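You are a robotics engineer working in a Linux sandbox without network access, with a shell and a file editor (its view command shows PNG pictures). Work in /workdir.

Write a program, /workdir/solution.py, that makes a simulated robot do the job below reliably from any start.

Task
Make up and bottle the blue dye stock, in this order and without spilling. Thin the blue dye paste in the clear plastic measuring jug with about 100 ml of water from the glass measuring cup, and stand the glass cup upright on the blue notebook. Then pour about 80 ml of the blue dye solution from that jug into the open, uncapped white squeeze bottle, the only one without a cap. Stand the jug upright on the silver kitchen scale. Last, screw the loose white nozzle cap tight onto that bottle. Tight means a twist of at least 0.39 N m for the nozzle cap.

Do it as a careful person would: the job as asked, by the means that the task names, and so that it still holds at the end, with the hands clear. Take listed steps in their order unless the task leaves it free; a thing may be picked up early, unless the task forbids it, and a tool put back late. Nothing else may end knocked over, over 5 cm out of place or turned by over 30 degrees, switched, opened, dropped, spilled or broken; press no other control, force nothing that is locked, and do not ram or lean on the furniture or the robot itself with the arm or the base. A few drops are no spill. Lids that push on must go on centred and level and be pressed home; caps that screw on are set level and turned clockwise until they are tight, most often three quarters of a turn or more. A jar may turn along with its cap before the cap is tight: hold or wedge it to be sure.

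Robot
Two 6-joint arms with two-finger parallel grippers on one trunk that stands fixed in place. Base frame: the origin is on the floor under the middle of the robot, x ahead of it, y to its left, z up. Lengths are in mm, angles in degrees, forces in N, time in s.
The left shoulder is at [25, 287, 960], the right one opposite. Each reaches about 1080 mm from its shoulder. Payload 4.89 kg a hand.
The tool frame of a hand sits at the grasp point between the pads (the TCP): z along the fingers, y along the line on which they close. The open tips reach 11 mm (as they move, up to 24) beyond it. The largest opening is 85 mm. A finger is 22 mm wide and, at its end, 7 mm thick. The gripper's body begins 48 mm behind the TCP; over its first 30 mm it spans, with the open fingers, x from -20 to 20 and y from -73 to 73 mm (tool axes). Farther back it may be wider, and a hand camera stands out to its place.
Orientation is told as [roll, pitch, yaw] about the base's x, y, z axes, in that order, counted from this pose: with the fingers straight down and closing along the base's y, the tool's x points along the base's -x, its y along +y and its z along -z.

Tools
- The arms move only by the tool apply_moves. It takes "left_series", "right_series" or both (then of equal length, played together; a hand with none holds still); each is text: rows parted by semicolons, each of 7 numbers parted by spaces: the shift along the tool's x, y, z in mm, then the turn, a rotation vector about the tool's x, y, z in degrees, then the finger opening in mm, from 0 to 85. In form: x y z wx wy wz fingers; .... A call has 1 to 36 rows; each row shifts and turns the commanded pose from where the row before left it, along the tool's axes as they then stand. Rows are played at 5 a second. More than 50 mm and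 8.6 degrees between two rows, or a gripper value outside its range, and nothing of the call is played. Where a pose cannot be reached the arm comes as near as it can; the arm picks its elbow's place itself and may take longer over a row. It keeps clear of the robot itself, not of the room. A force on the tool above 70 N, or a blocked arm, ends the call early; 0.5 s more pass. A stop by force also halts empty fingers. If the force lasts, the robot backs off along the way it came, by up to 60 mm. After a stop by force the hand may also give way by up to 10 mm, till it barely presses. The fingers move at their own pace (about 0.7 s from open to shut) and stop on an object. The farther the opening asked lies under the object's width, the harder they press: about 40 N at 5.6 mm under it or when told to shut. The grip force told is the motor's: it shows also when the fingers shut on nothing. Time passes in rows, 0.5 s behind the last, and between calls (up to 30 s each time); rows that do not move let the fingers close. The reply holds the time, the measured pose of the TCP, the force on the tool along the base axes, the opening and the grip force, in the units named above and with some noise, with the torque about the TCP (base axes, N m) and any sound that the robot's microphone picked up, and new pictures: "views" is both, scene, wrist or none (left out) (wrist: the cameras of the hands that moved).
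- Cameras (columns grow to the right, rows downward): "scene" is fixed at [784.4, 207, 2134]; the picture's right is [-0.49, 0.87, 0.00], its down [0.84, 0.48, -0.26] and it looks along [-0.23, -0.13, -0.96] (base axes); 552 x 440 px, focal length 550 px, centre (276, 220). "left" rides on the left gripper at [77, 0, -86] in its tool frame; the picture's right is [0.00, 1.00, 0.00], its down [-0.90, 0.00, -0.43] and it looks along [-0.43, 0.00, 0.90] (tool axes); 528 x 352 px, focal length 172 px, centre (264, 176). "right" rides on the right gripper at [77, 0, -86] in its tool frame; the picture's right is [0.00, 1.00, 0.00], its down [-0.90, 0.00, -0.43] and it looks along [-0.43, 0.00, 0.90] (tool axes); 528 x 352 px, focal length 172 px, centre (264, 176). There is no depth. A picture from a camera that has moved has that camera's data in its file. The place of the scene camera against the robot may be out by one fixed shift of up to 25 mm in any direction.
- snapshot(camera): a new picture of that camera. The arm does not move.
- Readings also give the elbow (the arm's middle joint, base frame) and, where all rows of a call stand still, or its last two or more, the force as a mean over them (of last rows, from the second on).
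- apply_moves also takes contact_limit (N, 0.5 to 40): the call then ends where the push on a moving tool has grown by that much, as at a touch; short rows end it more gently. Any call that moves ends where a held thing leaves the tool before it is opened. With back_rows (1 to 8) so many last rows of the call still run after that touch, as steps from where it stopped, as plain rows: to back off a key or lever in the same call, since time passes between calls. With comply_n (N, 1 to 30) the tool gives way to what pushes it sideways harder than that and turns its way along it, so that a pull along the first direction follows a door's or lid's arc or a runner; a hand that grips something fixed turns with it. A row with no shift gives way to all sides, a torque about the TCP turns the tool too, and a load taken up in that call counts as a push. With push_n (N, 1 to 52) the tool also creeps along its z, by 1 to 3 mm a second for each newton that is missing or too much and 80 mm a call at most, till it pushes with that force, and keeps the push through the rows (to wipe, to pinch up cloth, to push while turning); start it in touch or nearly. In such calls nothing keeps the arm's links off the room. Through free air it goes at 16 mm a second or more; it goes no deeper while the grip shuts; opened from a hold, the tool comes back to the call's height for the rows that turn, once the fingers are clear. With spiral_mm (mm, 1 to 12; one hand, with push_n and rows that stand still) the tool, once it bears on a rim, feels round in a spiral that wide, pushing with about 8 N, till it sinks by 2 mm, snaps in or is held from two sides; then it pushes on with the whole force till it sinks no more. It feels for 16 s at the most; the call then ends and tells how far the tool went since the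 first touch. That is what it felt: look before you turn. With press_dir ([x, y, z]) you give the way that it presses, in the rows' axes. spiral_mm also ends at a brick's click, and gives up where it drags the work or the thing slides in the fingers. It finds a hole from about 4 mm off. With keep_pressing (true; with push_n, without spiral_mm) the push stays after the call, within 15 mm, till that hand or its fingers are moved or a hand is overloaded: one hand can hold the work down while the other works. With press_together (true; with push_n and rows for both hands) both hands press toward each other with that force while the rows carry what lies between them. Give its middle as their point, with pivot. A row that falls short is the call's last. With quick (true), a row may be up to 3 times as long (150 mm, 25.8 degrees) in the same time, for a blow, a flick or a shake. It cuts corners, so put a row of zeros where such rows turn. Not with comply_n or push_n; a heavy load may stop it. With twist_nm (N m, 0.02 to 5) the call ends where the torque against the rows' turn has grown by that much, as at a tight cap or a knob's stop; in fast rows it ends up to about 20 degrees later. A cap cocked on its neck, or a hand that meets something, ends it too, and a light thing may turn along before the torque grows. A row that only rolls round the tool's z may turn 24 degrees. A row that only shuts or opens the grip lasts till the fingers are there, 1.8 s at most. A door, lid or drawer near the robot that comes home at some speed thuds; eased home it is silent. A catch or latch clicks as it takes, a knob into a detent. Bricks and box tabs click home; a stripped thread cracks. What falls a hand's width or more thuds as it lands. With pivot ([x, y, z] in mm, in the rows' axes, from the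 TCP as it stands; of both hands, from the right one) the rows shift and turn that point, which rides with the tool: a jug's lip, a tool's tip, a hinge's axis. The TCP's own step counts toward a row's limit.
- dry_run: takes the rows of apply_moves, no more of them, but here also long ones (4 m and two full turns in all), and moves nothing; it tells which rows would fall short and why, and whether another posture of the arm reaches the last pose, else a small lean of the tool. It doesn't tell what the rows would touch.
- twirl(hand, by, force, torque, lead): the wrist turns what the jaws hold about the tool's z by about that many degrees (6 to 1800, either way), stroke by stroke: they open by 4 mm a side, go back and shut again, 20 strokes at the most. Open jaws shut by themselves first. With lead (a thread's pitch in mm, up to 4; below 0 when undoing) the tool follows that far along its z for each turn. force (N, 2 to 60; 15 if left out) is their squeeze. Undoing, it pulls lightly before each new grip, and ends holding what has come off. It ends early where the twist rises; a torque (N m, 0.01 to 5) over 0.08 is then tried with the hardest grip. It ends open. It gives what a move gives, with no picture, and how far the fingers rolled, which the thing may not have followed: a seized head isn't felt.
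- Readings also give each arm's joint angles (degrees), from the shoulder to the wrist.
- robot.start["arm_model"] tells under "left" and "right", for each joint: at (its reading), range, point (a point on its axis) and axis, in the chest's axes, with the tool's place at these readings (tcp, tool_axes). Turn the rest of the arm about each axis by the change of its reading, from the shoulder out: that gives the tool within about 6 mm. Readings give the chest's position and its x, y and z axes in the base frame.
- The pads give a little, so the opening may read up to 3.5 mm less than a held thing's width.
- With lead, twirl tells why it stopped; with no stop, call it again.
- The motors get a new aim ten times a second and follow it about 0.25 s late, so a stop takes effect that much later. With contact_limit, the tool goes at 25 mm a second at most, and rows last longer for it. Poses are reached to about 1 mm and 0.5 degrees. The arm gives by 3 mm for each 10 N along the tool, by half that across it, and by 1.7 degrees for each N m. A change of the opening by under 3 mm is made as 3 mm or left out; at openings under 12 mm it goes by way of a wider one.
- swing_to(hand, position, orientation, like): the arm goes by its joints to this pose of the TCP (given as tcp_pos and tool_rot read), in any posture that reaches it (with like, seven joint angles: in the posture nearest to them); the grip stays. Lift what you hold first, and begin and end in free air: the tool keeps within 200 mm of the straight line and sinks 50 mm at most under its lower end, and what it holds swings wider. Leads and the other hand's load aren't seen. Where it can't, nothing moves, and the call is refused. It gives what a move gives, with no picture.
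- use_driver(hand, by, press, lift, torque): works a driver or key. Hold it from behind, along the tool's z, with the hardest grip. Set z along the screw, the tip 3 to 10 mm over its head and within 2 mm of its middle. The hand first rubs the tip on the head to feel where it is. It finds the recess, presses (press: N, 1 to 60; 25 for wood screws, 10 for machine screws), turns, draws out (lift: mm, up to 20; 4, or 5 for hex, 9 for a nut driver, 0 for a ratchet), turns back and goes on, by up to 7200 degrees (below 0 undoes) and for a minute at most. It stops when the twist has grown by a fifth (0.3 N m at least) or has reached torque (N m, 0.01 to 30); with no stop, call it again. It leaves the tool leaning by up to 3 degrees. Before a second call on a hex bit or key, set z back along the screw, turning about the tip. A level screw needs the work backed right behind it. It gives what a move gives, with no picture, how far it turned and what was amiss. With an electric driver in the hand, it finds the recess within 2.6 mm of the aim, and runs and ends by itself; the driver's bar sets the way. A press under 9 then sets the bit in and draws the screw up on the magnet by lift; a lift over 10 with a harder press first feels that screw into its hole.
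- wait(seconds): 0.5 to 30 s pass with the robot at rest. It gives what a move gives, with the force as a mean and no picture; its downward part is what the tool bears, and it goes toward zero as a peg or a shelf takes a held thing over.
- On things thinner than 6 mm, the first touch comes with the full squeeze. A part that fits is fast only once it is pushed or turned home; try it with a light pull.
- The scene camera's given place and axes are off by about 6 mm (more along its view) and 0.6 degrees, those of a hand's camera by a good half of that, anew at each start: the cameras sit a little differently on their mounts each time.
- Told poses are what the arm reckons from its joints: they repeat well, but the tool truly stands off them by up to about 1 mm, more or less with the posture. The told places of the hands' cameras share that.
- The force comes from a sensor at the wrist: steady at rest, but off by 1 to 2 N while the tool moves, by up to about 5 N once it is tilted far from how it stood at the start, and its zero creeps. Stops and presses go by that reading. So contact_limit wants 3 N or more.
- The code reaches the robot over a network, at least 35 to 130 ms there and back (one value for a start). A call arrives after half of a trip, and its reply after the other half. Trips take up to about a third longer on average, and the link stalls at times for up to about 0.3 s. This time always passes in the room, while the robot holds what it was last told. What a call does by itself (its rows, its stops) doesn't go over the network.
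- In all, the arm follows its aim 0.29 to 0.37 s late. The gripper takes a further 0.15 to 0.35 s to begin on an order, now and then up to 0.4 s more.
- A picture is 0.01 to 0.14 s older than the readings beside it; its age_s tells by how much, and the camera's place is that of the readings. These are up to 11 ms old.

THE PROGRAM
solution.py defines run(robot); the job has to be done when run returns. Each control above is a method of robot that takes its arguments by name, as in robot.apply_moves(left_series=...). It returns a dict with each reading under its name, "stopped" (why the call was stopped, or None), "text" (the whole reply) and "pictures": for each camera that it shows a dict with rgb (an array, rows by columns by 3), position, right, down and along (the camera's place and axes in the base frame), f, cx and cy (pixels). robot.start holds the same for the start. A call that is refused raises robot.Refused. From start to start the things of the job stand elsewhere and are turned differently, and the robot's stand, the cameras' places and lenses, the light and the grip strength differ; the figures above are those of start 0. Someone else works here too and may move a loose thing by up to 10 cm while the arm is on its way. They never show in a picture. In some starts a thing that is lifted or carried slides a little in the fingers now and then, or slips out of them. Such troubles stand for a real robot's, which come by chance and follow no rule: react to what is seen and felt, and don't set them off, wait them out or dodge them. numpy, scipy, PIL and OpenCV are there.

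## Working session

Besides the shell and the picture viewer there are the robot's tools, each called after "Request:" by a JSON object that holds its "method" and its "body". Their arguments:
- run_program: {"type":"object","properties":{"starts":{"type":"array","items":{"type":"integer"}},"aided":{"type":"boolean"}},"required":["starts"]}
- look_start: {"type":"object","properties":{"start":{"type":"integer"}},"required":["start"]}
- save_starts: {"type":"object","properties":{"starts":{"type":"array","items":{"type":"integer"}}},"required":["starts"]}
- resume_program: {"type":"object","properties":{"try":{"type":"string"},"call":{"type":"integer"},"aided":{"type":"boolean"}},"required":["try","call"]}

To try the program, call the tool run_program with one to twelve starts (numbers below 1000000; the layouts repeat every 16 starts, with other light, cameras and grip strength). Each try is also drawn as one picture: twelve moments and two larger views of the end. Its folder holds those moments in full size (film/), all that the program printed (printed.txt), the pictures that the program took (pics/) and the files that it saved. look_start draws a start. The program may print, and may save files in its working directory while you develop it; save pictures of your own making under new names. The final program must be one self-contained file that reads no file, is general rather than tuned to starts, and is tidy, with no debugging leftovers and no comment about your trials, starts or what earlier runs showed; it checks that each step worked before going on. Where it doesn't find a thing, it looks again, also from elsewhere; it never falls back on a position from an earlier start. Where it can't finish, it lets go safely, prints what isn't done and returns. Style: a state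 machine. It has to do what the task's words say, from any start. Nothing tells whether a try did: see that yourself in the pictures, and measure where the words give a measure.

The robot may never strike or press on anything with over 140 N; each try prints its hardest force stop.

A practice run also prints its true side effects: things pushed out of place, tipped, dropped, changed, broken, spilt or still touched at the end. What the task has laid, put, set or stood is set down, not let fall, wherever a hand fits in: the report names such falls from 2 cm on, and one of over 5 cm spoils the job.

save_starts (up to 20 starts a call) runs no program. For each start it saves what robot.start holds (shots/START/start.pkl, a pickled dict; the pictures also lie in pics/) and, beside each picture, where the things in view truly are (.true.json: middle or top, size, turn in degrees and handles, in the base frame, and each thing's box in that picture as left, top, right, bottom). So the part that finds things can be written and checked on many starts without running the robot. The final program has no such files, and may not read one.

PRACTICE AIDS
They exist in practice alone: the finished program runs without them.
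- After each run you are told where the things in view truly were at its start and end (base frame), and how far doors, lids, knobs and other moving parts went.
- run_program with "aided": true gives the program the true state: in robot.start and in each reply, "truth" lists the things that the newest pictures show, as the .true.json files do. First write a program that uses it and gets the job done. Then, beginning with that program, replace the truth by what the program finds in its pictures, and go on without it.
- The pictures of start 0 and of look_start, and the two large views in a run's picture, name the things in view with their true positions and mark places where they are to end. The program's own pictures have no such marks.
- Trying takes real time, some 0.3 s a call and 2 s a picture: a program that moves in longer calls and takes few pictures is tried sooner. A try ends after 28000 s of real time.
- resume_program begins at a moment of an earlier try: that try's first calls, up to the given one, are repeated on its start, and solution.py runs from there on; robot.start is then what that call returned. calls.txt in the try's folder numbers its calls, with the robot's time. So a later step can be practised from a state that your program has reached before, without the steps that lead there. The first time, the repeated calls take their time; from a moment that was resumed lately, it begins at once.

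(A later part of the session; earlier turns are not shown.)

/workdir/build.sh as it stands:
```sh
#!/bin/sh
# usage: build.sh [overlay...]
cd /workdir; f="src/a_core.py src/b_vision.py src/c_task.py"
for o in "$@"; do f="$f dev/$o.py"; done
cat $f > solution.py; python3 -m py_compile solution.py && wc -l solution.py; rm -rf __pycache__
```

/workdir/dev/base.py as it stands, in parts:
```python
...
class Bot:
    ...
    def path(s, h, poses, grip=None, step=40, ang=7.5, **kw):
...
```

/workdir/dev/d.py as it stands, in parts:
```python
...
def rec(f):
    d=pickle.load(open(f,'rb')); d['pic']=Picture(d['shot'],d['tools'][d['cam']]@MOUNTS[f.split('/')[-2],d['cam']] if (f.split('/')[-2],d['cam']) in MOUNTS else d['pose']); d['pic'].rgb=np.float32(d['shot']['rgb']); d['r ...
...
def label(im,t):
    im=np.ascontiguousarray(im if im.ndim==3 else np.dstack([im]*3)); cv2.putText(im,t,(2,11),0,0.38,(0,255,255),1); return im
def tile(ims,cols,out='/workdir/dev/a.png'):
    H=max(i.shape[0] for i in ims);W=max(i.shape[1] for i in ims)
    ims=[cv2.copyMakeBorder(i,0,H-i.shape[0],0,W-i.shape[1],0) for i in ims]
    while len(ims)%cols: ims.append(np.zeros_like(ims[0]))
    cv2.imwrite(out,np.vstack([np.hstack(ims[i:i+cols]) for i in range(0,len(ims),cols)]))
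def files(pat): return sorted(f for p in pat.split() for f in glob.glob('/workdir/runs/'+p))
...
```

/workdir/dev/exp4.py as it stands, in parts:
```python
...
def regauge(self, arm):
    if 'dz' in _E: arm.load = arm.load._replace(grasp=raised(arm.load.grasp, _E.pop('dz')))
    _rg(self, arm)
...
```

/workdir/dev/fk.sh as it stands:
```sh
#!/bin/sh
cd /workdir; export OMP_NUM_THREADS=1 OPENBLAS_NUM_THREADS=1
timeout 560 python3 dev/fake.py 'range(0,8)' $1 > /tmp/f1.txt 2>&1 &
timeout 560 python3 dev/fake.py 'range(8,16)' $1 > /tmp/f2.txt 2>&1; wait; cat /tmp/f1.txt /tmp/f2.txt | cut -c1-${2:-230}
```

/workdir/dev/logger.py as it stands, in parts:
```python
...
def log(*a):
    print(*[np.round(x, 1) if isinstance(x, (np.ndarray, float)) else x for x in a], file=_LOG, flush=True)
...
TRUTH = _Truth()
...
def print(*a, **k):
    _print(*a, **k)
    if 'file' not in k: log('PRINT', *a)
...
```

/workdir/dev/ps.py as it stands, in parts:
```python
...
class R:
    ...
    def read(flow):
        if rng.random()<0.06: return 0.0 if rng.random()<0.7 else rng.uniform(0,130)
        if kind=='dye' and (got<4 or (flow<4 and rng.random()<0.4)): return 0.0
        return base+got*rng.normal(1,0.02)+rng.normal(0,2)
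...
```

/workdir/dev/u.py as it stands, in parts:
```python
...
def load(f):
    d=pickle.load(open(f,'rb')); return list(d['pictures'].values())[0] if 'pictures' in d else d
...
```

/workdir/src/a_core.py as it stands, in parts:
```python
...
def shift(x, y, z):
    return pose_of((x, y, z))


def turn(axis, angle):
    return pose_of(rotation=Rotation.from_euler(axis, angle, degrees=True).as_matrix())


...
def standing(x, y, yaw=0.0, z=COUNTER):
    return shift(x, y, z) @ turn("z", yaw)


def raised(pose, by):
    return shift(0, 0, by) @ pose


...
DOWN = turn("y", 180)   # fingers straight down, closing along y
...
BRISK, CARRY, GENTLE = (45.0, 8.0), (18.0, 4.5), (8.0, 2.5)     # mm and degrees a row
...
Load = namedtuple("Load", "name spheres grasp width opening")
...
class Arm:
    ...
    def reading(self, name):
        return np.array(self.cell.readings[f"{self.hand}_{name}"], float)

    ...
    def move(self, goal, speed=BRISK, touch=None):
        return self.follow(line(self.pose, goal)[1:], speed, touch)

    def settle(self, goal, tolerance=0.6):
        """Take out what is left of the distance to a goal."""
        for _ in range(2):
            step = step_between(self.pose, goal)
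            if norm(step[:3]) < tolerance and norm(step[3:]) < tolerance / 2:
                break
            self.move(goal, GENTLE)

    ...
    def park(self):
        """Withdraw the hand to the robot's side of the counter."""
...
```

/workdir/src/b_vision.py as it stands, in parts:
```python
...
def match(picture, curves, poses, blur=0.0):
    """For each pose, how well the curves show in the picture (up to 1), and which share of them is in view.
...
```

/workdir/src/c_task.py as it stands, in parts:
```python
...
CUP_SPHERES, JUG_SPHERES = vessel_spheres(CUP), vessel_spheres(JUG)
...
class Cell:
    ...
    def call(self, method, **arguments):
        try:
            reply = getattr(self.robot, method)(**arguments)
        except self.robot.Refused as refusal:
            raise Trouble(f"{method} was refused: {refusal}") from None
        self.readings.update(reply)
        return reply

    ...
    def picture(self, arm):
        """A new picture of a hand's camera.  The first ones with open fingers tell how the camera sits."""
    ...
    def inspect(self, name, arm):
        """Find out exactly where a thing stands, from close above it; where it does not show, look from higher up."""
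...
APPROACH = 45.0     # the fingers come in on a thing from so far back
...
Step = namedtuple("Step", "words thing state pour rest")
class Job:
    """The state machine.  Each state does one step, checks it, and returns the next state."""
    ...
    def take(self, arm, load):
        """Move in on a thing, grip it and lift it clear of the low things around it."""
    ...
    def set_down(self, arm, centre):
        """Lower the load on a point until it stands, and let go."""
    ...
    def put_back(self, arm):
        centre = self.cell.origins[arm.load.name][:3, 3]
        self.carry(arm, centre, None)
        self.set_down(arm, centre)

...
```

```bash
cd /workdir; ls runs | tail -22; grep -h -E "DEPTH|GRIPPED" runs/025*/log.txt; for s in 80 92; do echo "#### $s"; grep -n -E "take|grip |HELD|PRINT|MOVED|left the|gauge" runs/024*start$s/log.txt | cut -c1-220 | head -50; done
```

```text
022_start66
022_start68
022_start69
022_start71
022_start72
022_start73
022_start74
022_start75
022_start76
022_start78
022_start79
023_start73
024_start80
024_start82
024_start83
024_start84
024_start86
024_start89
024_start92
024_start95
025_start82
025_start83
  DEPTH True 967.8 948.9 81.6 [-0.7  0.2  1.4]
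  GRIPPED 952.1 78.0 [-1.   0.2  4.1] 23.4
  DEPTH False 968.4 948.3 81.6 [-0.1 -0.1  2.8]
  GRIPPED 950.8 79.2 [-1.3 -0.2  4.3] 21.5
#### 80
10:  take right jug [0]
11:  see 8 fetch/take/confirm jug  0.72 0.15 err [-0.  -0.1  0.9] 
12:  grip (85.3, 0.1) (22.7, 32.8)
14:  HELD call 27 jug err [-1.8  0.1 -2.2  1.9] tilt 0.1 z 948.2 w 22.7 F [-0.4 -0.1 -0.3] [np.float64(0.01), np.float64(-0.12), np.float64(-0.02)]
15:  gauge 11 jug 0.61 [-0.7 -0.1 -1.1  0.5  3.1  0.1]
16:  HELD call 29 jug err [0.5 0.8 1.7 0.9] tilt 0.1 z 930.3 w 22.7 F [-0.4  0.  -0.2] [np.float64(0.01), np.float64(-0.12), np.float64(-0.02)]
20:  take right jug [0]
21:  see 14 fetch/take/confirm jug  0.72 0.20 err [-1.2 -0.1  0.2] 
22:  grip (85.3, 0.0) (22.7, 32.4)
24:  HELD call 52 jug err [-2.2  0.4 -4.9  4.8] tilt 0.2 z 929.8 w 22.7 F [-0.5  0.2  0. ] [np.float64(0.0), np.float64(-0.12), np.float64(-0.02)]
25:  gauge 16 jug 0.68 [-1.1 -0.4 -1.4 -0.2  4.4 -0.1]
26:  HELD call 54 jug err [-0.1  0.   1.6 -0.2] tilt 0.2 z 911.4 w 22.7 F [-0.3  0.  -0.1] [np.float64(0.04), np.float64(-0.08), np.float64(0.0)]
30:  take left cup [12]
31:  see 19 fetch/take/confirm cup  0.51 0.19 err [-1.7  1.2  1.1] 
32:  grip (78.8, 32.6) (85.3, 0.0)
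33:  gauge 20 cup 0.58 [-1.6  0.4 -1.2 -0.3 -1.6  0.6]
41:  gauge 30 cup 0.59 [ 1.2 -1.1 -0.5 -0.5  1.  -0.6]
49:  HELD call 119 cup err [ 1.1  0.4  0.2 -3.4] tilt 22.4 z 1015.8 w 78.5 F [ 0.2  1.6 -5.1] [np.float64(-0.18), np.float64(-0.03), np.float64(-0.08)]
51:  gauge 44 cup 0.62 [ 0.3 -0.3 -0.5  0.2  2.5 -0.1]
52:  HELD call 120 cup err [-0.  -0.6  1.1 -1.3] tilt 20.3 z 1014.4 w 78.5 F [ 0.2  1.6 -5.1] [np.float64(-0.18), np.float64(-0.03), np.float64(-0.08)]
53:  HELD call 124 cup err [ 0.3 -0.7  0.7  1.6] tilt 0.4 z 1004.3 w 78.5 F [-0.1  0.3 -3.2] [np.float64(-0.05), np.float64(-0.02), np.float64(0.0)]
55:  gauge 47 cup 0.58 [ 0.4  0.8 -0.2 -0.1  1.2  0.1]
56:  HELD call 129 cup err [-0.8  0.1  1.4 -0.4] tilt 0.4 z 925.5 w 78.5 F [-0.1  0.1 -3.5] [np.float64(-0.01), np.float64(0.0), np.float64(0.02)]
61:  take right jug [0]
62:  see 51 fetch/take/confirm jug  0.70 0.24 err [-0.  -0.9  1.4] 
63:  grip (85.3, 0.0) (22.7, 33.2)
64:  call 145 fetch/take/move/follow/play stopped in row 12 (right hand): the held thing left the tool; the commanded pose is now the measured one [] [] [ 359.3  399.6 1198.8] [ 616.4  -29.8 1067.4]
65:PRINT fetch: the jug slipped out of the right hand
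68:  MOVED call 151 fetch/inspect/spot/view jug [564. -61. 956.   0.] -> [585. -50. 956.   0.] -153.0
71:  take right jug [0]
72:  see 54 fetch/take/confirm jug  0.72 0.21 err [-0.2 -0.3  0.9] 
73:  grip (85.3, 0.1) (22.7, 32.9)
74:  call 161 fetch/take/move/follow/play stopped in row 12 (right hand): the held thing left the tool; the commanded pose is now the measured one [] [] [ 359.3  399.6 1198.8] [ 639.3  -24.2 1067.6]
75:PRINT fetch: the jug slipped out of the right hand
78:  MOVED call 167 fetch/inspect/spot/view jug [585. -50. 956.   0.] -> [633. -29. 959.   4.] -144.0
81:  take right jug [0]
82:  see 57 fetch/take/confirm jug  0.62 0.30 err [ 0.  -1.7 -1.6] 
83:  grip (85.3, 0.0) (23.0, 32.4)
84:  HELD call 177 jug err [-1.1 -1.7  3.5  1.9] tilt 0.1 z 966.5 w 23.0 F [-0.4 -0.1 -1.6] [np.float64(0.08), np.float64(-0.17), np.float64(-0.03)]
85:  gauge 58 jug 0.69 [ 0.1 -0.3  1.8  0.   0.2 -1.2]
87:  HELD call 183 jug err [-0.1  0.1  1.9  1.9] tilt 0.1 z 930.1 w 23.0 F [-0.7  0.1 -0.9] [np.float64(0.01), np.float64(-0.22), np.float64(0.0)]
91:  take right jug [0]
92:  see 63 fetch/take/confirm jug  0.71 0.24 err [-1.2  0.7 -1.5] 
93:  grip (85.3, 0.1) (22.7, 32.6)
94:  gauge 64 jug 0.59 [ 1.4 -0.  -1.7  0.3  0.3 -0.2]
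97:  HELD call 206 jug err [ 1.6  0.3  2.1 -0.6] tilt 0.6 z 982.7 w 22.7 F [-0.9  0.  -1. ] [np.float64(0.0), np.float64(-0.26), np.float64(-0.03)]
99:  HELD call 209 jug err [-0.5  0.1 -4.1  4.7] tilt 45.3 z 1063.6 w 22.7 F [ 0.3  0.1 -0.3] [np.float64(-0.12), np.float64(0.18), np.float64(0.05)]
102:  gauge 69 jug 0.71 [-2.1 -0.1 -3.  -0.1  2.   0.3]
103:  HELD call 213 jug err [ 0.1 -0.1  1.5  2.2] tilt 47.8 z 1048.5 w 22.7 F [ 0.1  0.8 -0.4] [np.float64(-0.18), np.float64(0.13), np.float64(0.0)]
114:PRINT done
#### 92
10:  take right jug [0]
11:  see 8 fetch/take/confirm jug  0.73 0.60 err [-0.1  0.4  1. ] 
12:  grip (85.3, 0.0) (22.7, 30.9)
14:  gauge 11 jug 0.61 [ 1.5  0.2 -1.7  0.1  0.   0.2]
18:  take right jug [0]
19:  see 14 fetch/take/confirm jug  0.72 0.19 err [-0.3 -0.1 -1.9] 
20:  grip (85.3, 0.2) (22.7, 30.9)
22:  HELD call 54 jug err [-1.9 -0.1 -4.7  3.5] tilt 0.5 z 930.9 w 22.7 F [ 0.1 -0.1 -0.1] [np.float64(0.03), np.float64(-0.02), np.float64(0.02)]
23:  gauge 16 jug 0.67 [-1.5  0.3 -2.6  0.3  3.3 -0.3]
24:  HELD call 56 jug err [-1.   0.6  1.5  0.7] tilt 0.3 z 911.5 w 22.7 F [ 0.5  0.1 -0.3] [np.float64(0.02), np.float64(0.03), np.float64(0.02)]
28:  take left cup [4]
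29:  see 19 fetch/take/confirm cup  0.50 0.23 err [-1.8 -0.  -0.4] 
30:  grip (78.8, 30.3) (85.3, 0.1)
31:  gauge 20 cup 0.56 [ 0.3  0.6 -0.3 -0.8 -0.6  1. ]
35:  HELD call 80 cup err [ 6.   1.6 -8.3 -6.8] tilt 18.8 z 1061.2 w 78.1 F [-0.4  1.  -4.3] [np.float64(-0.17), np.float64(-0.1), np.float64(0.08)]
38:  gauge 25 cup 0.49 [ 0.9  0.1 -2.9 -0.   3.4 -0.8]
39:  HELD call 84 cup err [ 3.9  2.8 -4.  -3. ] tilt 22.0 z 1035.7 w 78.1 F [-0.8  1.2 -3.9] [np.float64(-0.1), np.float64(-0.2), np.float64(0.13)]
40:  gauge 26 cup 0.40 [ 0. -0.  0.  0. -0. -0.]
42:  gauge 28 cup 0.51 [ 0.6 -0.3 -2.1  0.9  1.2 -0.2]
43:  HELD call 91 cup err [ 2.4  2.6 -1.8 -2. ] tilt 37.0 z 1028.2 w 78.1 F [-1.7  1.5 -4.9] [np.float64(-0.15), np.float64(-0.26), np.float64(0.27)]
48:  gauge 36 cup 0.38 [ 0. -0.  0. -0. -0.  0.]
51:  gauge 39 cup 0.49 [-0.6 -0.9 -3.1  1.5  3.   0.2]
52:  HELD call 113 cup err [0.7 1.7 2.7 0.9] tilt 59.1 z 1040.6 w 78.1 F [-1.5  1.8 -4. ] [np.float64(-0.09), np.float64(-0.2), np.float64(0.38)]
56:  gauge 44 cup 0.42 [ 0.5 -0.3  0.8  0.1 -2.3 -0.5]
57:  HELD call 123 cup err [ 1.8  0.3  1.3 -1.2] tilt 62.2 z 1043.1 w 78.1 F [-1.6  2.  -4.3] [np.float64(-0.13), np.float64(-0.12), np.float64(0.41)]
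59:  gauge 46 cup 0.40 [ 0. -0.  0.  0.  0. -0.]
62:  gauge 48 cup 0.48 [ 2.2  1.2 -2.1  0.4 -0.1  0.3]
63:  HELD call 132 cup err [ 0.3  2.   3.1 -1.3] tilt 22.3 z 1013.8 w 78.1 F [-1.1  1.6 -3.8] [np.float64(-0.2), np.float64(-0.18), np.float64(0.17)]
64:  HELD call 136 cup err [ 2.3  0.6 -8.1  2.7] tilt 0.3 z 1002.1 w 78.5 F [-0.2  0.  -3.8] [np.float64(-0.07), np.float64(-0.04), np.float64(0.04)]
66:  gauge 51 cup 0.54 [ 1.8 -2.  -8.4 -0.8  1.8  0. ]
67:  HELD call 141 cup err [-0.4  0.6  0.5  2.8] tilt 0.2 z 924.5 w 78.5 F [ 0.1  0.1 -3. ] [np.float64(-0.03), np.float64(0.0), np.float64(0.07)]
72:  take right jug [0]
73:  see 55 fetch/take/confirm jug  0.67 0.28 err [ 0.2 -0.1 -1.9] 
74:  grip (85.3, 0.0) (22.7, 31.3)
76:  gauge 58 jug 0.60 [ 1.6  0.3 -3.1 -0.3 -1.  -0.1]
77:  HELD call 163 jug err [ 0.9 -0.   2.4  0.9] tilt 0.1 z 929.6 w 22.7 F [ 0.3  0.3 -1.5] [np.float64(-0.04), np.float64(-0.1), np.float64(0.02)]
81:  take right jug [1]
82:  see 61 fetch/take/confirm jug  0.62 0.18 err [-0.6  0.2  0.9] 
83:  grip (85.3, 0.1) (22.7, 31.0)
84:  call 181 fetch/take/move/follow/play stopped in row 9 (right hand): the held thing left the tool; the commanded pose is now the measured one [] [] [ 359.8  399.3 1199.1] [ 725.6 -361.  1066.4]
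85:PRINT fetch: the jug slipped out of the right hand
88:  MOVED call 187 fetch/inspect/spot/view jug [ 665. -359.  974.    0.] -> [ 673. -362.  974.    0.] -180.0
90:  take right jug [1]
91:  see 63 fetch/take/confirm jug  0.61 0.18 err [-0.5  0.1  1.6] 
92:  grip (85.3, 0.1) (22.7, 30.9)
93:  call 196 fetch/take/move/follow/play stopped in row 11 (right hand): the held thing left the tool; the commanded pose is now the measured one [] [] [ 359.7  399.3 1199.1] [ 733.2 -360.  1080.6]
94:PRINT fetch: the jug slipped out of the right hand
97:  MOVED call 202 fetch/inspect/spot/view jug [ 673. -362.  974.    0.] -> [ 693. -361.  974.    0.] -179.0
100:  take right jug [3]
101:  see 66 fetch/take/confirm jug  0.63 0.22 err [ 0.  -0.7 -0.7] 
```

```bash
cd /workdir; ls runs/024_start92 | grep -v pkl | grep -v '\.pk$'; cat runs/024_start92/printed.txt; sed -n 100,140p runs/024_start92/log.txt | cut -c1-220; echo; grep -l "left the tool" runs/0{1,2}*/log.txt | while read f; do echo $f $(grep -c "left the tool" $f) ; grep "left the tool" $f | cut -c1-60,150-220; done
```

```text
calls.txt
film
film.png
log.txt
pics
printed.txt
solution.py
fetch: the jug slipped out of the right hand
fetch: the jug slipped out of the right hand
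pour: the jug slipped out of the right hand
fetch: the jug is not where it was seen
done
  take right jug [3]
  see 66 fetch/take/confirm jug  0.63 0.22 err [ 0.  -0.7 -0.7] 
  grip (85.3, 0.0) (22.7, 30.8)
== pour call 214 t 421.2 cpu 52.9
  see 68 pour/inspect bottle  0.47 0.22 err [-0.4 -0.5 -0. ] 
  see 69 pour/confirm bottle  0.42 0.28 err [ 3.4 -0.4 -0. ] 
  call 218 pour/travel/follow/play stopped in row 10 (right hand): the held thing left the tool; the commanded pose is now the measured one [] [] [ 693.7   92.4 1089.4] [ 768.3 -222.1 1137.8]
PRINT pour: the jug slipped out of the right hand
== recover call 219 t 433.5 cpu 54.9
== fetch call 224 t 447.9 cpu 54.9
  see 70 fetch/inspect jug  0.40 0.22 err [7.7 0.  2.7] 
  see 71 fetch/inspect jug NONE 0.37 0.19 err  
  see 72 fetch/inspect jug  0.49 0.33 err [ 5.1  0.9 -1.1] 
  see 73 fetch/inspect jug  0.44 0.15 err [-0.8 -0.1 -0.2] 
  take right jug [3]
  see 74 fetch/take/confirm jug  0.43 0.24 err [   3.5   -0.4 -125.8] 
PRINT fetch: the jug is not where it was seen
== recover call 236 t 468.2 cpu 57.7
== fetch call 239 t 477.9 cpu 57.7
  see 75 fetch/inspect jug NONE 0.36 0.22 err  
  see 76 fetch/inspect jug  0.48 0.29 err [5.4 1.  0.1] 
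  see 77 fetch/inspect jug  0.44 0.28 err [-1.2 -0.4  1.4] 
  take right jug [3]
  see 78 fetch/take/confirm jug  0.43 0.25 err [   2.8   -0.4 -123.7] 
  grip (85.3, 0.0) (23.0, 30.7)
  HELD call 253 jug err [-5.6 -0.2 -9.6  1.9] tilt 0.1 z 966.6 w 22.7 F [ 0.3  0.2 -2.4] [np.float64(0.03), np.float64(-0.08), np.float64(-0.01)]
  gauge 79 jug 0.63 [ 0.2  1.  -5.7  0.3  5.1 -0.3]
== pour call 254 t 507.3 cpu 59.9
  HELD call 255 jug err [ 1.4 -0.6  0.4 -3.2] tilt 5.2 z 954.4 w 22.7 F [ 0.3  0.2 -2.3] [np.float64(0.06), np.float64(-0.09), np.float64(0.0)]
  see 80 pour/inspect bottle  0.44 0.22 err [-0.3  0.5 -0. ] 
  see 81 pour/confirm bottle  0.41 0.27 err [ 3.4 -0.3 -0. ] 
  see 82 pour/confirm bottle  0.41 0.26 err [ 3.2 -0.4 -0. ] 
  base 0.0
  pour bottle tilt 56.0 seen 0.0 poured 0.0 stock 125.0
  pour bottle tilt 59.1 seen 0.0 poured 0.0 stock 123.4
  pour bottle tilt 61.2 seen 0.0 poured 0.9 stock 101.7
  pour bottle tilt 63.5 seen 12.7 poured 13.5 stock 79.8
  pour bottle tilt 66.1 seen 25.3 poured 29.4 stock 58.1
  pour bottle tilt 69.1 seen 54.3 poured 54.1 stock 36.8
  pour bottle tilt 72.1 seen 70.6 poured 70.7 stock 19.4
  pour bottle tilt 73.5 seen 78.7 poured 78.3 stock 12.6

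runs/010_start39/log.txt 1
  call 304 give_up/put_back/carry/travel/follow/play stoppeded one [] [ 828.5   28.7 1003.8] [ 360.1 -399.8 1200.3]
runs/022_start75/log.txt 1
  call 23 fetch/take/move/follow/play stopped in row 10 (lef 739.   167.8 1022.5] [ 360.9 -401.7 1200.6]
runs/022_start79/log.txt 1
  call 23 fetch/take/move/follow/play stopped in row 12 (lef 724.7  172.6 1034.2] [ 360.2 -399.7 1200.1]
runs/024_start80/log.txt 2
  call 145 fetch/take/move/follow/play stopped in row 12 (ri [ 359.3  399.6 1198.8] [ 616.4  -29.8 1067.4]
  call 161 fetch/take/move/follow/play stopped in row 12 (ri [ 359.3  399.6 1198.8] [ 639.3  -24.2 1067.6]
runs/024_start92/log.txt 3
  call 181 fetch/take/move/follow/play stopped in row 9 (rig[ 359.8  399.3 1199.1] [ 725.6 -361.  1066.4]
  call 196 fetch/take/move/follow/play stopped in row 11 (ri [ 359.7  399.3 1199.1] [ 733.2 -360.  1080.6]
  call 218 pour/travel/follow/play stopped in row 10 (right 93.7   92.4 1089.4] [ 768.3 -222.1 1137.8]
```

```bash
cd /workdir; V=1 python3 dev/lg.py '024*95' | cut -c1-200; V=1 python3 dev/lg.py '024*84' | cut -c1-200
```

```text
##### 024_start95
 see 6 survey notebook 1.03 0.54 0.44 0.33 err [ -0.6 -2.8 -179.9]
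 see 6 survey scale 0.65 0.36 0.36 0.36 err [-0.8 1.7 0.2]
 see 6 survey jug 0.59 0.20 0.18 0.17 err [-1. 0.7 0.7]
 see 6 survey cup 0.49 0.35 0.29 0.29 err [-0. 2.9 0.1]
 see 6 survey bottle 0.45 0.31 0.30 0.25 err [-0.3 2.3 0. ]
 see 6 survey cap NONE 0.29 0.29 0.29 0.26 err stale
 see 7 fetch/inspect jug 0.73 0.13 err [-0.2 0.8 2.1]
 see 8 fetch/take/confirm jug 0.72 0.13 err [-0.3 0.5 1.3]
 gauge 9 jug 0.71 [-0.3 -0.3 -0.4 -0.2 1. -0.1]
 see 13 fetch/inspect jug 0.72 0.20 err [ 0.3 0.4 -0.3]
 see 14 fetch/take/confirm jug 0.71 0.15 err [ 0.5 0.2 -1.1]
 gauge 15 jug 0.61 [-0.4 -0. -0.8 -0.4 1.1 0.4]
 see 18 fetch/inspect cup 0.75 0.73 err [ 1.4 -0.6 -0.7]
 see 19 fetch/take/confirm cup 0.62 0.23 err [-0.2 1.5 0.3]
 gauge 20 cup 0.58 [ 1.3 -0.6 -2.5 0.3 -0.1 0.2]
 see 21 pour/inspect jug 0.74 0.20 err [-0.8 0.7 1.1]
 see 22 pour/confirm jug 0.73 0.10 err [-0.3 -0.1 -0.1]
 see 23 pour/confirm jug 0.73 0.70 err [-0.7 0.2 -0.9]
 base 31.0
 gauge 26 cup 0.57 [ 0.5 0.3 -0.4 1.4 0.1 -0.6]
     30.0:1(0)
 gauge 28 cup 0.60 [ 1. 1. -0.2 -0. 1.3 -0.2]
 HELD call 90 cup err [-2.7 0.3 2.5 1.7] tilt 37.3 z 1028.8 w 78.4
     37.5:-2(0) 43.5:24(23)
 gauge 32 cup 0.61 [-0.9 -0.5 0.4 0.5 -1.3 0.4]
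     48.8:36(36)
 HELD call 102 cup err [-1.8 -1.4 1.3 -0.4] tilt 53.4 z 1036.3 w 78.4
     53.4:-31(59) 53.4:65(64) 57.7:89(88) 59.5:97(97)
 HELD call 117 cup err [ 2.2 0.1 1. -5.1] tilt 22.1 z 1019.5 w 78.4
 gauge 41 cup 0.53 [ 1.4 0.4 -0.9 -0.3 3.4 -1. ]
 HELD call 118 cup err [ 0.2 -0.5 2.7 -1.7] tilt 18.7 z 1016.8 w 78.4
 HELD call 122 cup err [ 1.5 2.7 -1.7 4. ] tilt 0.0 z 1002.7 w 78.0
 see 43 stand/scout/confirm notebook 0.86 0.46 err [ 1.2 -2.5 -179.6]
 gauge 44 cup 0.56 [ 0.8 -1.6 -3.4 -0.9 1.7 0.4]
 HELD call 127 cup err [0.3 2.2 1.8 3.9] tilt 0.1 z 925.2 w 78.0
 see 46 stand/inspect cup 0.54 0.47 err [-0.9 2.7 37.2]
 see 47 fetch/inspect jug 0.71 0.18 err [-0.9 0.5 1. ]
 see 48 fetch/take/confirm jug 0.71 0.23 err [-1.1 0.5 -0.1]
 gauge 49 jug 0.71 [ 0.6 -0.1 -1.8 0.1 -0.7 0.7]
 HELD call 151 jug err [-2.3 0.2 -4.2 4.6] tilt 0.4 z 930.2 w 22.8
 gauge 52 jug 0.58 [-1.5 -0.1 -2.2 -0. 3.5 -0.2]
 see 53 fetch/inspect jug 0.71 0.18 err [0.2 0.4 0.4]
 see 54 fetch/take/confirm jug 0.68 0.19 err [-0.3 0.8 1.3]
 see 56 pour/inspect bottle 0.36 0.10 err [-1.3 -0.5 0. ]
 see 57 pour/confirm bottle 0.53 0.32 err [ 0.8 -1.4 0. ]
 see 58 pour/confirm bottle NONE 0.22 0.17 err
PRINT pour: the bottle is not where it was seen
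PRINT pour: no way to look at the bottle
PRINT pour: no way to look at the bottle
 gauge 59 jug 0.61 [ 0.7 -0.4 -0.7 -0.2 0.9 0.3]
 see 61 fetch/inspect jug 0.70 0.27 err [-0.1 0.2 0.5]
 see 62 fetch/take/confirm jug 0.68 0.17 err [-0.3 0.8 0.2]
 see 64 pour/inspect bottle 0.42 0.14 err [-1.3 -0.9 0. ]
 see 65 pour/confirm bottle 0.53 0.33 err [ 0.2 -1.2 0. ]
 HELD call 207 jug err [-1.2 -0. -2.8 2.6] tilt 45.4 z 1063.3 w 22.8
 see 66 pour/confirm bottle 0.47 0.29 err [-0.9 0.4 0. ]
 base 0.0
 gauge 68 jug 0.71 [-0.6 -0.1 -2.2 -0.3 1.4 -0.1]
 HELD call 211 jug err [-0.6 -0.1 1.5 1.4] tilt 47.6 z 1048.9 w 22.8
     56.0:0 59.1:7 61.2:19(19) 63.6:36(38) 66.1:52(56) 68.4:72(72) 69.2:78(78)
PRINT done
end cpu 62.7 calls 257 pics 85
##### 024_start84
 see 6 survey notebook 0.98 0.47 0.47 0.44 err [ -1.1 -4.1 -179.7]
 see 6 survey scale 0.70 0.38 0.32 0.26 err [ 1.7 -0.4 -1. ]
 see 6 survey jug 0.75 0.20 0.18 0.16 err [1.3 0.3 0.3]
 see 6 survey cup 0.58 0.35 0.32 0.31 err [ 0.8 0.4 -2.9]
 see 6 survey bottle 0.63 0.33 0.31 0.28 err [1.8 0.8 0. ]
 see 6 survey cap 0.48 0.30 0.28 0.25 err [0.8 1.1 0. ] stale
 see 7 fetch/inspect jug 0.74 0.26 err [0.9 1. 1.9]
 see 8 fetch/take/confirm jug 0.74 0.61 err [0.6 0.8 2.2]
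 gauge 9 jug 0.70 [-0.2 0. -0.9 0.1 -0. -0.1]
 gauge 12 jug 0.60 [-0.4 -0.2 -0.1 0.1 1.1 0.3]
 see 13 fetch/inspect jug 0.73 0.23 err [ 0.6 0.6 -1.1]
 see 14 fetch/take/confirm jug 0.73 0.19 err [ 0.4 0.3 -0.5]
 gauge 15 jug 0.58 [-0.3 -0. -1.9 0.1 0.4 -0.3]
 HELD call 54 jug err [-2. 0.5 -3.9 3.8] tilt 0.2 z 929.8 w 22.9
 gauge 16 jug 0.68 [ 0.4 0.2 -3.3 0.1 2.3 -0.2]
 HELD call 56 jug err [0.5 0.7 1.9 1.7] tilt 0.3 z 912.2 w 22.9
 see 18 fetch/inspect cup 0.65 0.57 err [ 0.4 -1.9 -0.2]
 see 19 fetch/take/confirm cup 0.45 0.27 err [ 0.1 0.8 -1.9]
 gauge 20 cup 0.60 [ 0.7 -0.2 -1.6 -0.7 -0.7 0.5]
 see 21 pour/inspect jug 0.75 0.23 err [ 0.7 1.2 -0.2]
 see 22 pour/confirm jug 0.69 0.67 err [ 0.4 -0.3 -1.2]
 HELD call 80 cup err [ 3.5 3.5 -4. -3.2] tilt 19.2 z 1061.3 w 77.9
 see 23 pour/confirm jug 0.71 0.69 err [ 0.8 -0.5 -3. ]
 base 28.5
 gauge 25 cup 0.51 [-1.2 -0.1 -2.8 0.3 0.8 -0.3]
 HELD call 84 cup err [ 4.4 4. -1.4 -2.4] tilt 21.4 z 1036.4 w 77.9
     29.9:0
 gauge 28 cup 0.58 [ 3. -0.6 -2.8 2.2 1.4 -0.9]
 HELD call 91 cup err [-0.5 1.2 1.2 -1.2] tilt 37.2 z 1029.1 w 77.9
     37.3:0 43.3:1(1)
 gauge 32 cup 0.61 [-0.3 0.4 0.3 0.6 1.5 0.6]
     47.8:28(26) 52.5:-28(49) 52.5:52(51) 56.8:65(68) 61.4:84(86)
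 gauge 41 cup 0.53 [ 0.6 -0.2 0.2 0.5 -1. 0.4]
     63.5:90(93) 64.6:92(95) 65.4:96(97)
 HELD call 136 cup err [0.1 1.3 2. 2.7] tilt 0.3 z 1003.1 w 77.9
 see 49 stand/scout/confirm notebook 0.86 0.40 err [ 1. -3.3 179.9]
 see 52 stand/inspect cup 0.54 0.48 err [-0.5 2.1 26.2]
 see 53 fetch/inspect jug 0.68 0.15 err [ 0.6 1.1 -2.1]
 see 54 fetch/take/confirm jug 0.68 0.25 err [0.7 1.1 0. ]
 HELD call 157 jug err [-13.9 0.4 -26.3 23.6] tilt 0.4 z 967.3 w 22.9
 gauge 55 jug 0.71 [ -9.1 -0.2 -12.8 0.2 17.9 0.1]
 HELD call 158 jug err [-3.7 0.7 4.5 6.2] tilt 17.8 z 932.9 w 22.9
 see 59 fetch/inspect jug 0.63 0.17 err [ 0.9 -0.4 1.5]
 see 60 fetch/take/confirm jug 0.57 0.25 err [ 0.8 0.3 15.7]
PRINT fetch: the jug is not where it was seen
 see 61 fetch/inspect jug 0.59 0.21 err [0.9 0.1 2.2]
 see 62 fetch/take/confirm jug 0.47 0.27 err [ 1.1 0.8 154.4]
 HELD call 191 jug err [-15.7 0.2 -27.6 25.8] tilt 0.2 z 985.5 w 22.9
 gauge 63 jug 0.60 [ -9.6 0.8 -15.4 -0.1 15.6 -0.1]
 HELD call 193 jug err [-2.1 -0.5 4.9 10.2] tilt 15.8 z 950.0 w 22.9
 see 64 pour/inspect bottle 0.56 0.15 err [-0.9 -1.3 0. ]
 see 65 pour/confirm bottle 0.58 0.34 err [-0. -0.3 0. ]
 see 66 pour/confirm bottle 0.54 0.35 err [-1.7 1.1 0. ]
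 base 0.0
     56.0:56(0) 56.0:58(57) 57.4:65(69) 58.1:71(72) 58.5:75(76) 58.8:79(79)
 HELD call 231 jug err [-4.2 -0.2 1.5 12.9] tilt 0.1 z 947.5 w 22.9
 gauge 81 jug 0.62 [-1.3 -0.6 -1.2 0.2 2.8 0.1]
 HELD call 233 jug err [-3.3 0.1 5.5 9.8] tilt 0.2 z 930.6 w 22.9
PRINT done
end cpu 63.6 calls 241 pics 82
```

```bash
cd /workdir; python3 - <<'E'
import glob,re
for d in sorted(glob.glob('runs/0[12]*')):
    try: L=open(d+'/log.txt').read().split('\n')
    except: continue
    ev=[];cur=None;F=None;n=0
    for l in L:
        m=re.match(r'  take (\w+) (\w+) \[(\d*)\]',l)
        if m: cur=m[2]; ev.append(f'|{m[1][0]}{m[2][:3]}{m[3]}'); continue
        m=re.match(r'  grip \(([\d.]+), ([\d.]+)\) \(([\d.]+), ([\d.]+)\)',l)
        if m: F=max(float(m[2]),float(m[4])) if F is None else F
        m=re.match(r'  HELD call (\d+) (\w+) err \[(.*?)\]',l)
        if m and m[2]=='jug':
            v=[float(x) for x in m[3].split()]
            if abs(v[3])>4: ev.append('%.0f'%v[3])
        if 'left the tool' in l or 'slipped out' in l and 'left the tool' not in prev: ev.append('DROP')
        prev=l
    print(d[5:],F,' '.join(ev)[:170])
E
```

```text
010_start13 38.0 |lcup8 |rjug4 4 |lcap9 |lcap9 |lcap9 |lcap9 |lcap9
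010_start23 28.4 |lcup8 |rjug4 4 |lcap4
010_start28 32.0 |lcup4 |rjug3 4 |lcap67
010_start3 41.6 |lcup12 |rjug4 5 6 10 |lcap85
010_start39 25.1 |lcup8 |rjug4 4 6 7 9 13 16 |lcap4 DROP
010_start4 31.5 |lcup8 |rjug4 4 10 |lcap8
010_start58 22.2 |lcup8 |rjug4 4 |lcap16
010_start6 42.2 |lcup2 |rjug4 4 8 5 |lcap33
011_start4 None 
012_start4 None 
017_start0 39.2 |lcup12 |rjug0 |lcap5
017_start13 38.2 |lcup8 |rjug1 |lcap2
017_start3 42.0 |lcup12 |rjug1 |lcap81
017_start6 42.4 |lcup2 |rjug3 |lcap33
018_start13 None 
019_start13 38.3 
020_start13 38.3 
021_start13 38.2 
022_start65 42.2 |lcup8 |rjug0 |lcap3
022_start66 23.9 |lcup8 |rjug3 |lcap17
022_start68 25.6 |lcup8 |rjug1 |lcap8
022_start69 33.0 |lcup8 |rjug1 |lcap42
022_start71 33.6 |lcup8 |rjug0 |lcap33
022_start72 35.7 |lcup6 |rjug0 5 |lcap65
022_start73 27.7 |lcup8 |rjug1 |lcap9
022_start74 28.9 |lcup8 |rjug0 |lcap23
022_start75 43.3 |lcup8 DROP |lcup2 |rjug1 |rjug0 |lcap28
022_start76 39.1 |lcup6 |rjug1 |lcap114
022_start78 41.2 |lcup8 |rjug0 |lcap112
022_start79 27.5 |lcup8 DROP |lcup17 |rjug0 11 5 |lcap30
023_start73 27.1 |rjug3 |lcap9
024_start80 32.8 |rjug0 |rjug0 5 |lcup12 |rjug0 DROP |rjug0 DROP |rjug0 |rjug0 5
024_start82 25.7 |rjug0 |rjug0 |lcup8 |rjug0 |rjug1
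024_start83 24.1 |rjug0 |rjug0 |lcup12 |rjug0 |rjug0
024_start84 28.9 |rjug0 |rjug0 |lcup8 |rjug0 24 6 |rjug0 |rjug3 26 10 13 10
024_start86 38.5 |rjug0 |rjug0 |lcup2 |rjug0 |rjug3
024_start89 30.1 |rjug0 |rjug0 |lcup8 |rjug0 |rjug0
024_start92 30.9 |rjug0 |rjug0 |lcup4 |rjug0 |rjug1 DROP |rjug1 DROP |rjug3 DROP |rjug3 |rjug3
024_start95 43.0 |rjug0 |rjug0 |lcup8 |rjug0 5 |rjug0 |rjug0
025_start82 23.4 |lcup8
025_start83 21.5 |lcup12
```

```bash
cd /workdir; ls runs/024_start84 | grep -E "^05[3-6]|^06[0-3]"; ls runs/024_start80 | grep -E "^05[0-8]"; cat dev/d.py | head -70; sed -n 140,163p runs/024_start80/calls.txt | cut -c1-200
```

```text
053_right_fetch-inspect-spot-view.pkl
054_right_fetch-take-confirm-spot-view.pkl
055_right_fetch-take-regauge.pkl
056_right_weigh-regauge.pkl
060_right_fetch-take-confirm-spot-view.pkl
061_right_fetch-inspect-spot-view.pkl
062_right_fetch-take-confirm-spot-view.pkl
063_right_fetch-take-regauge.pkl
050_right_fetch-inspect-spot-view.pkl
051_right_fetch-take-confirm-spot-view.pkl
052_right_fetch-inspect-spot-view.pkl
053_right_fetch-inspect-spot-view.pkl
054_right_fetch-take-confirm-spot-view.pkl
055_right_fetch-inspect-spot-view.pkl
056_right_fetch-inspect-spot-view.pkl
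057_right_fetch-take-confirm-spot-view.pkl
058_right_fetch-take-regauge.pkl
import sys, pickle, glob, os
import numpy as np
np.set_printoptions(precision=1,suppress=True,linewidth=190)
exec(compile(''.join(open('/workdir/src/'+f).read() for f in ('a_core.py','b_vision.py')),'sol','exec'))
MOUNTS=pickle.load(open('/workdir/dev/mounts.pkl','rb')) if os.path.exists('/workdir/dev/mounts.pkl') else {}
def rec(f):
    d=pickle.load(open(f,'rb')); d['pic']=Picture(d['shot'],d['tools'][d['cam']]@MOUNTS[f.split('/')[-2],d['cam']] if (f.split('/')[-2],d['cam']) in MOUNTS else d['pose']); d['pic'].rgb=np.float32(d['shot']['rgb']); d['run']=f.split('/')[-2]; d['tag']=f.split('/')[-2].replace('_start',':')[1:]+':'+f.split('/')[-1][:3]; return d
def true(d,n):
    t=d['truth'][n]
    if n=='scale': return standing(*t['top'][:2],t['yaw']+90)
    o={'cup':12.2,'jug':17.5}.get(n,0)*heading(t['yaw'])
    return standing(t['centre'][0]+o[0],t['centre'][1]+o[1],t['yaw'],t['foot_top_z'][0])
def flat(p,o,ex,ey,xr,yr,res,img=None):
    xs=np.arange(xr[0],xr[1],res); ys=np.arange(yr[1],yr[0],-res)
    uv=p.project(vec(*o)+xs[None,:,None]*vec(*ex)+ys[:,None,None]*vec(*ey)).astype(np.float32)
    return cv2.remap(np.ascontiguousarray(p.rgb[:,:,::-1]) if img is None else img,uv[...,0],uv[...,1],cv2.INTER_CUBIC).clip(0,255).astype(np.uint8)
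def upright(p,o,xr,yr,res,img=None):
    v=o-p.eye; a=math.degrees(math.atan2(v[1],v[0])); return flat(p,o,heading(a-90),(0,0,1),xr,yr,res,img)
def label(im,t):
    im=np.ascontiguousarray(im if im.ndim==3 else np.dstack([im]*3)); cv2.putText(im,t,(2,11),0,0.38,(0,255,255),1); return im
def tile(ims,cols,out='/workdir/dev/a.png'):
    H=max(i.shape[0] for i in ims);W=max(i.shape[1] for i in ims)
    ims=[cv2.copyMakeBorder(i,0,H-i.shape[0],0,W-i.shape[1],0) for i in ims]
    while len(ims)%cols: ims.append(np.zeros_like(ims[0]))
    cv2.imwrite(out,np.vstack([np.hstack(ims[i:i+cols]) for i in range(0,len(ims),cols)]))
def files(pat): return sorted(f for p in pat.split() for f in glob.glob('/workdir/runs/'+p))
_W={}
def world(run):
    """start poses of all things in a run (aided runs)"""
    if run not in _W:
        F=sorted(glob.glob(f'/workdir/runs/{run}/[0-9]*.pkl')); W={}
        for f in F:
            d=pickle.load(open(f,'rb'))
            for n in d['truth']:
                if n not in W: W[n]=true(d,n)
            if len(W)==6: break
        for n in W: W[n][2,3]=COUNTER
        _W[run]=W
    return _W[run]
def truth_of(d,n,f=''):
    T=world(d['run'])[n] if 'overview' in f or n not in d['truth'] else true(d,n)
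    if n=='notebook': T[2,3]=COUNTER
    return T
140 284.2 s apply_moves
141 284.3 s snapshot
142 285.9 s apply_moves
143 288.8 s apply_moves
144 290.7 s apply_moves
145 293.8 s apply_moves
146 295.7 s apply_moves
147 297.9 s apply_moves
148 301.4 s apply_moves
149 303.3 s apply_moves
150 307.0 s apply_moves
151 307.1 s snapshot
152 308.7 s apply_moves
153 308.8 s snapshot
154 311.2 s apply_moves
155 314.2 s apply_moves
156 316.0 s apply_moves
157 316.0 s snapshot
158 317.6 s apply_moves
159 320.4 s apply_moves
160 322.3 s apply_moves
161 325.3 s apply_moves
162 327.4 s apply_moves
163 329.5 s apply_moves
```

```bash
cd /workdir; python3 - <<'E'
import sys; sys.path.insert(0,'dev')
from d import *
ims=[]
for f in files('024_start84/054* 024_start84/055* 024_start84/063* 024_start84/015* 024_start80/058* 024_start92/079*'):
    d=rec(f); ims.append(label(np.uint8(d['pic'].rgb[:,:,::-1]),d['tag']))
tile(ims,3)
E
sed -n 1,200p runs/024_start84/log.txt | grep -E "grip|HELD call 1[59]" | cut -c1-230
```

```text
  grip (85.3, 0.0) (22.9, 28.9)
  grip (85.3, 0.0) (22.9, 29.2)
  grip (78.3, 28.4) (85.3, 0.1)
  grip (85.3, 0.1) (22.9, 28.9)
  HELD call 157 jug err [-13.9   0.4 -26.3  23.6] tilt 0.4 z 967.3 w 22.9 F [-0.1 -0.3 -0.8] [np.float64(0.11), np.float64(-0.06), np.float64(-0.02)]
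  HELD call 158 jug err [-3.7  0.7  4.5  6.2] tilt 17.8 z 932.9 w 22.9 F [-0.1 -0.3 -0.8] [np.float64(0.11), np.float64(-0.06), np.float64(-0.02)]
  grip (85.3, 0.2) (22.9, 29.1)
  HELD call 191 jug err [-15.7   0.2 -27.6  25.8] tilt 0.2 z 985.5 w 22.9 F [ 1.6 -0.1 -2.2] [np.float64(0.14), np.float64(0.14), np.float64(0.04)]
  HELD call 193 jug err [-2.1 -0.5  4.9 10.2] tilt 15.8 z 950.0 w 22.9 F [ 2.3  0.  -2.1] [np.float64(0.09), np.float64(0.25), np.float64(0.06)]
```

View /workdir/dev/a.png

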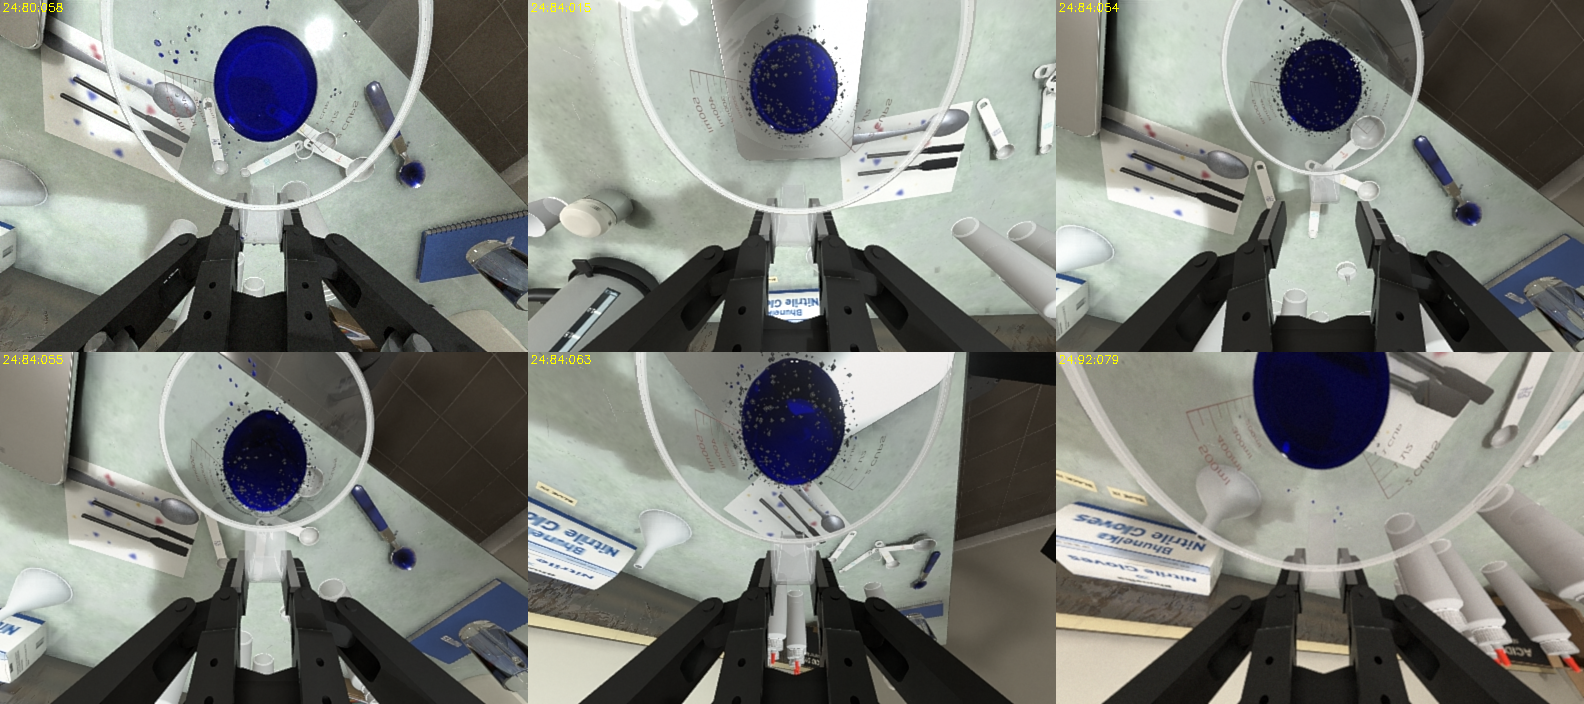

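```bash
cd /workdir; python3 - <<'E'
import sys; sys.path.insert(0,'/workdir/dev'); from ed import Ed
with Ed('src/c_task.py') as e:
    e('standing(0, 0, side + skew, 68)','standing(0, 0, side + skew, 54.5)')
    e('''# For each thing its loads, each with a cost.  The cup is held by its wall from above, the jug by
# its handle from above or from the side.''','''# For each thing its loads, each with a cost.  The cup is held by its wall from above, deep in the hand so
# that it cannot swing; the jug by its handle from above or from the side.''')
    e('APPROACH = 45.0     # the fingers come in on a thing from so far back','APPROACH = {"cup": 58.0, "jug": 45.0, "cap": 45.0}      # the fingers come in on a thing from so far back')
    e('grasp @ shift(0, 0, -APPROACH), raised','grasp @ shift(0, 0, -APPROACH[load.name]), raised')
    e('''        name = load.name
        if arm.order != load.opening:''','''        name, back = load.name, shift(0, 0, -APPROACH[load.name])
        if arm.order != load.opening:''')
    e('load.grasp @ shift(0, 0, -APPROACH)], floor','load.grasp @ back], floor')
    e('arm.settle(goal @ shift(0, 0, -APPROACH))','arm.settle(goal @ back)')
E
grep -n APPROACH src/*.py dev/*.py | cut -c1-150; cat dev/weigh.py; ./build.sh; sh dev/fk.sh
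```

```text
src/c_task.py:225:APPROACH = {"cup": 58.0, "jug": 45.0, "cap": 45.0}      # the fingers come in on a thing from so far back
src/c_task.py:358:        way = np.array([grasp, grasp @ shift(0, 0, -APPROACH[load.name]), raised(grasp, CLUTTER)])
src/c_task.py:377:        name, back = load.name, shift(0, 0, -APPROACH[load.name])


_ji = Job.__init__
def _weight(self, tag):
    self.free_hands(); self.cell.call('wait', seconds=1); r = self.cell.call('snapshot', camera='scene')
    pickle.dump(dict(shot=r['pictures']['scene'], scale=self.things['scale']), open(f'w{tag}.pk', 'wb'))
def _ji2(self, robot):
    _ji(self, robot); K = {}
    def weigh():
        arm = self.cell.holder('jug'); K.setdefault('home', self.cell.origins['jug'])
        self.cell.regauge(arm); self.carry(arm, self.cell.top_of('scale'), 'scale'); _stand(self, arm, self.cell.top_of('scale'))
        _weight(self, len(self.steps)); self.steps.pop(0); return self.choose
    def home():
        arm = self.cell.holder('jug'); self.cell.origins['jug'] = K['home']; self.carry(arm, K['home'][:3, 3], None)
        goal = raised(K['home'], CLUTTER + 5) @ arm.load.grasp
        try: arm.travel([goal])
        except Trouble: pass
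        self.set_down(arm, K['home'][:3, 3]); self.steps.pop(0); return self.choose
    W = Step('weigh', 'jug', weigh, None, 'scale'); s = self.steps
    self.steps = [W, Step('home', 'jug', home, None, 'scale'), s[0], s[1], W, s[2], W]
Job.__init__ = _ji2
1539 solution.py
0 None None None rows 1235 calls 118 cpu 11.0 [ l cup 12][ r jug 0][ l cap 65]done
1 None None None rows 1104 calls 110 cpu 9.7 [ l cup 8][ r jug 0][ l cap 3]done
2 None None None rows 1133 calls 111 cpu 12.4 [ l cup 8][ r jug 1][ l cap 17]done
3 None None None rows 1189 calls 111 cpu 8.5 [ l cup 12][ r jug 0][ l cap 81]done
4 None None None rows 1142 calls 113 cpu 11.0 [ l cup 8][ r jug 0][ l cap 8]done
5 None None None rows 1121 calls 111 cpu 10.7 [ l cup 8][ r jug 0][ l cap 42]done
6 None None None rows 1189 calls 115 cpu 12.9 [ l cup 2][ r jug 3][ l cap 33]done
7 None None None rows 1194 calls 114 cpu 12.5 [ l cup 8][ r jug 0][ l cap 33]done
8 None None None rows 1191 calls 113 cpu 9.4 [ l cup 8][ r jug 0][ l cap 65]done
9 None None None rows 1110 calls 112 cpu 10.5 [ l cup 8][ r jug 0][ l cap 9]done
10 None None None rows 1107 calls 110 cpu 8.8 [ l cup 8][ r jug 0][ l cap 23]done
11 None None None rows 1145 calls 113 cpu 12.0 [ l cup 8][ r jug 0][ l cap 28]done
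12 None None None rows 1176 calls 110 cpu 10.5 [ l cup 4][ r jug 1][ l cap 114]done
13 None None None rows 1143 calls 112 cpu 8.2 [ l cup 8][ r jug 1][ l cap 2]done
14 None None None rows 1131 calls 110 cpu 9.9 [ l cup 8][ r jug 0][ l cap 112]done
15 None None None rows 1135 calls 112 cpu 10.9 [ l cup 8][ r jug 0][ l cap 30]done
```

```bash
cd /workdir; cat > dev/exp5.py <<'E'


_ji = Job.__init__
def _ji2(self, robot):
    _ji(self, robot)
    V = [(-79, 100), (-83, 100), (-83, 95), (-86, 97), (-79, 100), (-83, 100), (-83, 95), (-86, 97)]
    def test():
        cell = self.cell; arm = self.arms[1]; self.arms[0].park()
        if arm.load: self.put_back(arm)
        cell.inspect('jug', arm); x, z = V.pop(0); self.failures.clear()
        if not V: self.steps.pop(0)
        load = Load('jug', JUG_SPHERES, standing(x, 0, 180, z) @ DOWN, 22.8, 50)
        home = self.things['jug']; log('  VARIANT', x, z)
        def torque():
            cell.call('wait', seconds=0.6); return round(float(arm.reading('wrist_torque') @ home[:3, 1]), 2)
        t0 = torque()
        self.take(arm, load); t1 = torque(); cell.regauge(arm)
        log('  LIFTED', x, z, 'true tilt', TRUTH.seen['jug']['tilt'], 'torque', round(t1 - t0, 2) * 100, 'F', arm.reading('finger_force'))
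        if len(V) < 4:
            edge = shift(40, 0, 0); base = home @ edge @ turn('y', 10) @ inv(edge) @ arm.load.grasp
            arm.move(raised(base, 5), GENTLE); T = []
            for dz in (2, -1, -3, -5, -7, -9, -11):
                arm.move(raised(base, dz), (1, 1)); T.append(round(100 * (torque() - t0)))
            cell.picture(arm); log('  CAPACITY', x, z, T, 'true tilt', TRUTH.seen['jug']['tilt'])
            arm.move(raised(base, 30), GENTLE); cell.regauge(arm)
        self.set_down(arm, home[:3, 3])
        return self.choose
    self.steps = self.steps[:2] + [Step('test', 'jug', test, None, 'scale')]
    self.test = test
Job.__init__ = _ji2
_ch = Job.choose
def choose(self):
    return self.test if len(self.steps) == 1 else _ch(self)
Job.choose = choose
E
./build.sh logger exp5
```

```text
1701 solution.py
```

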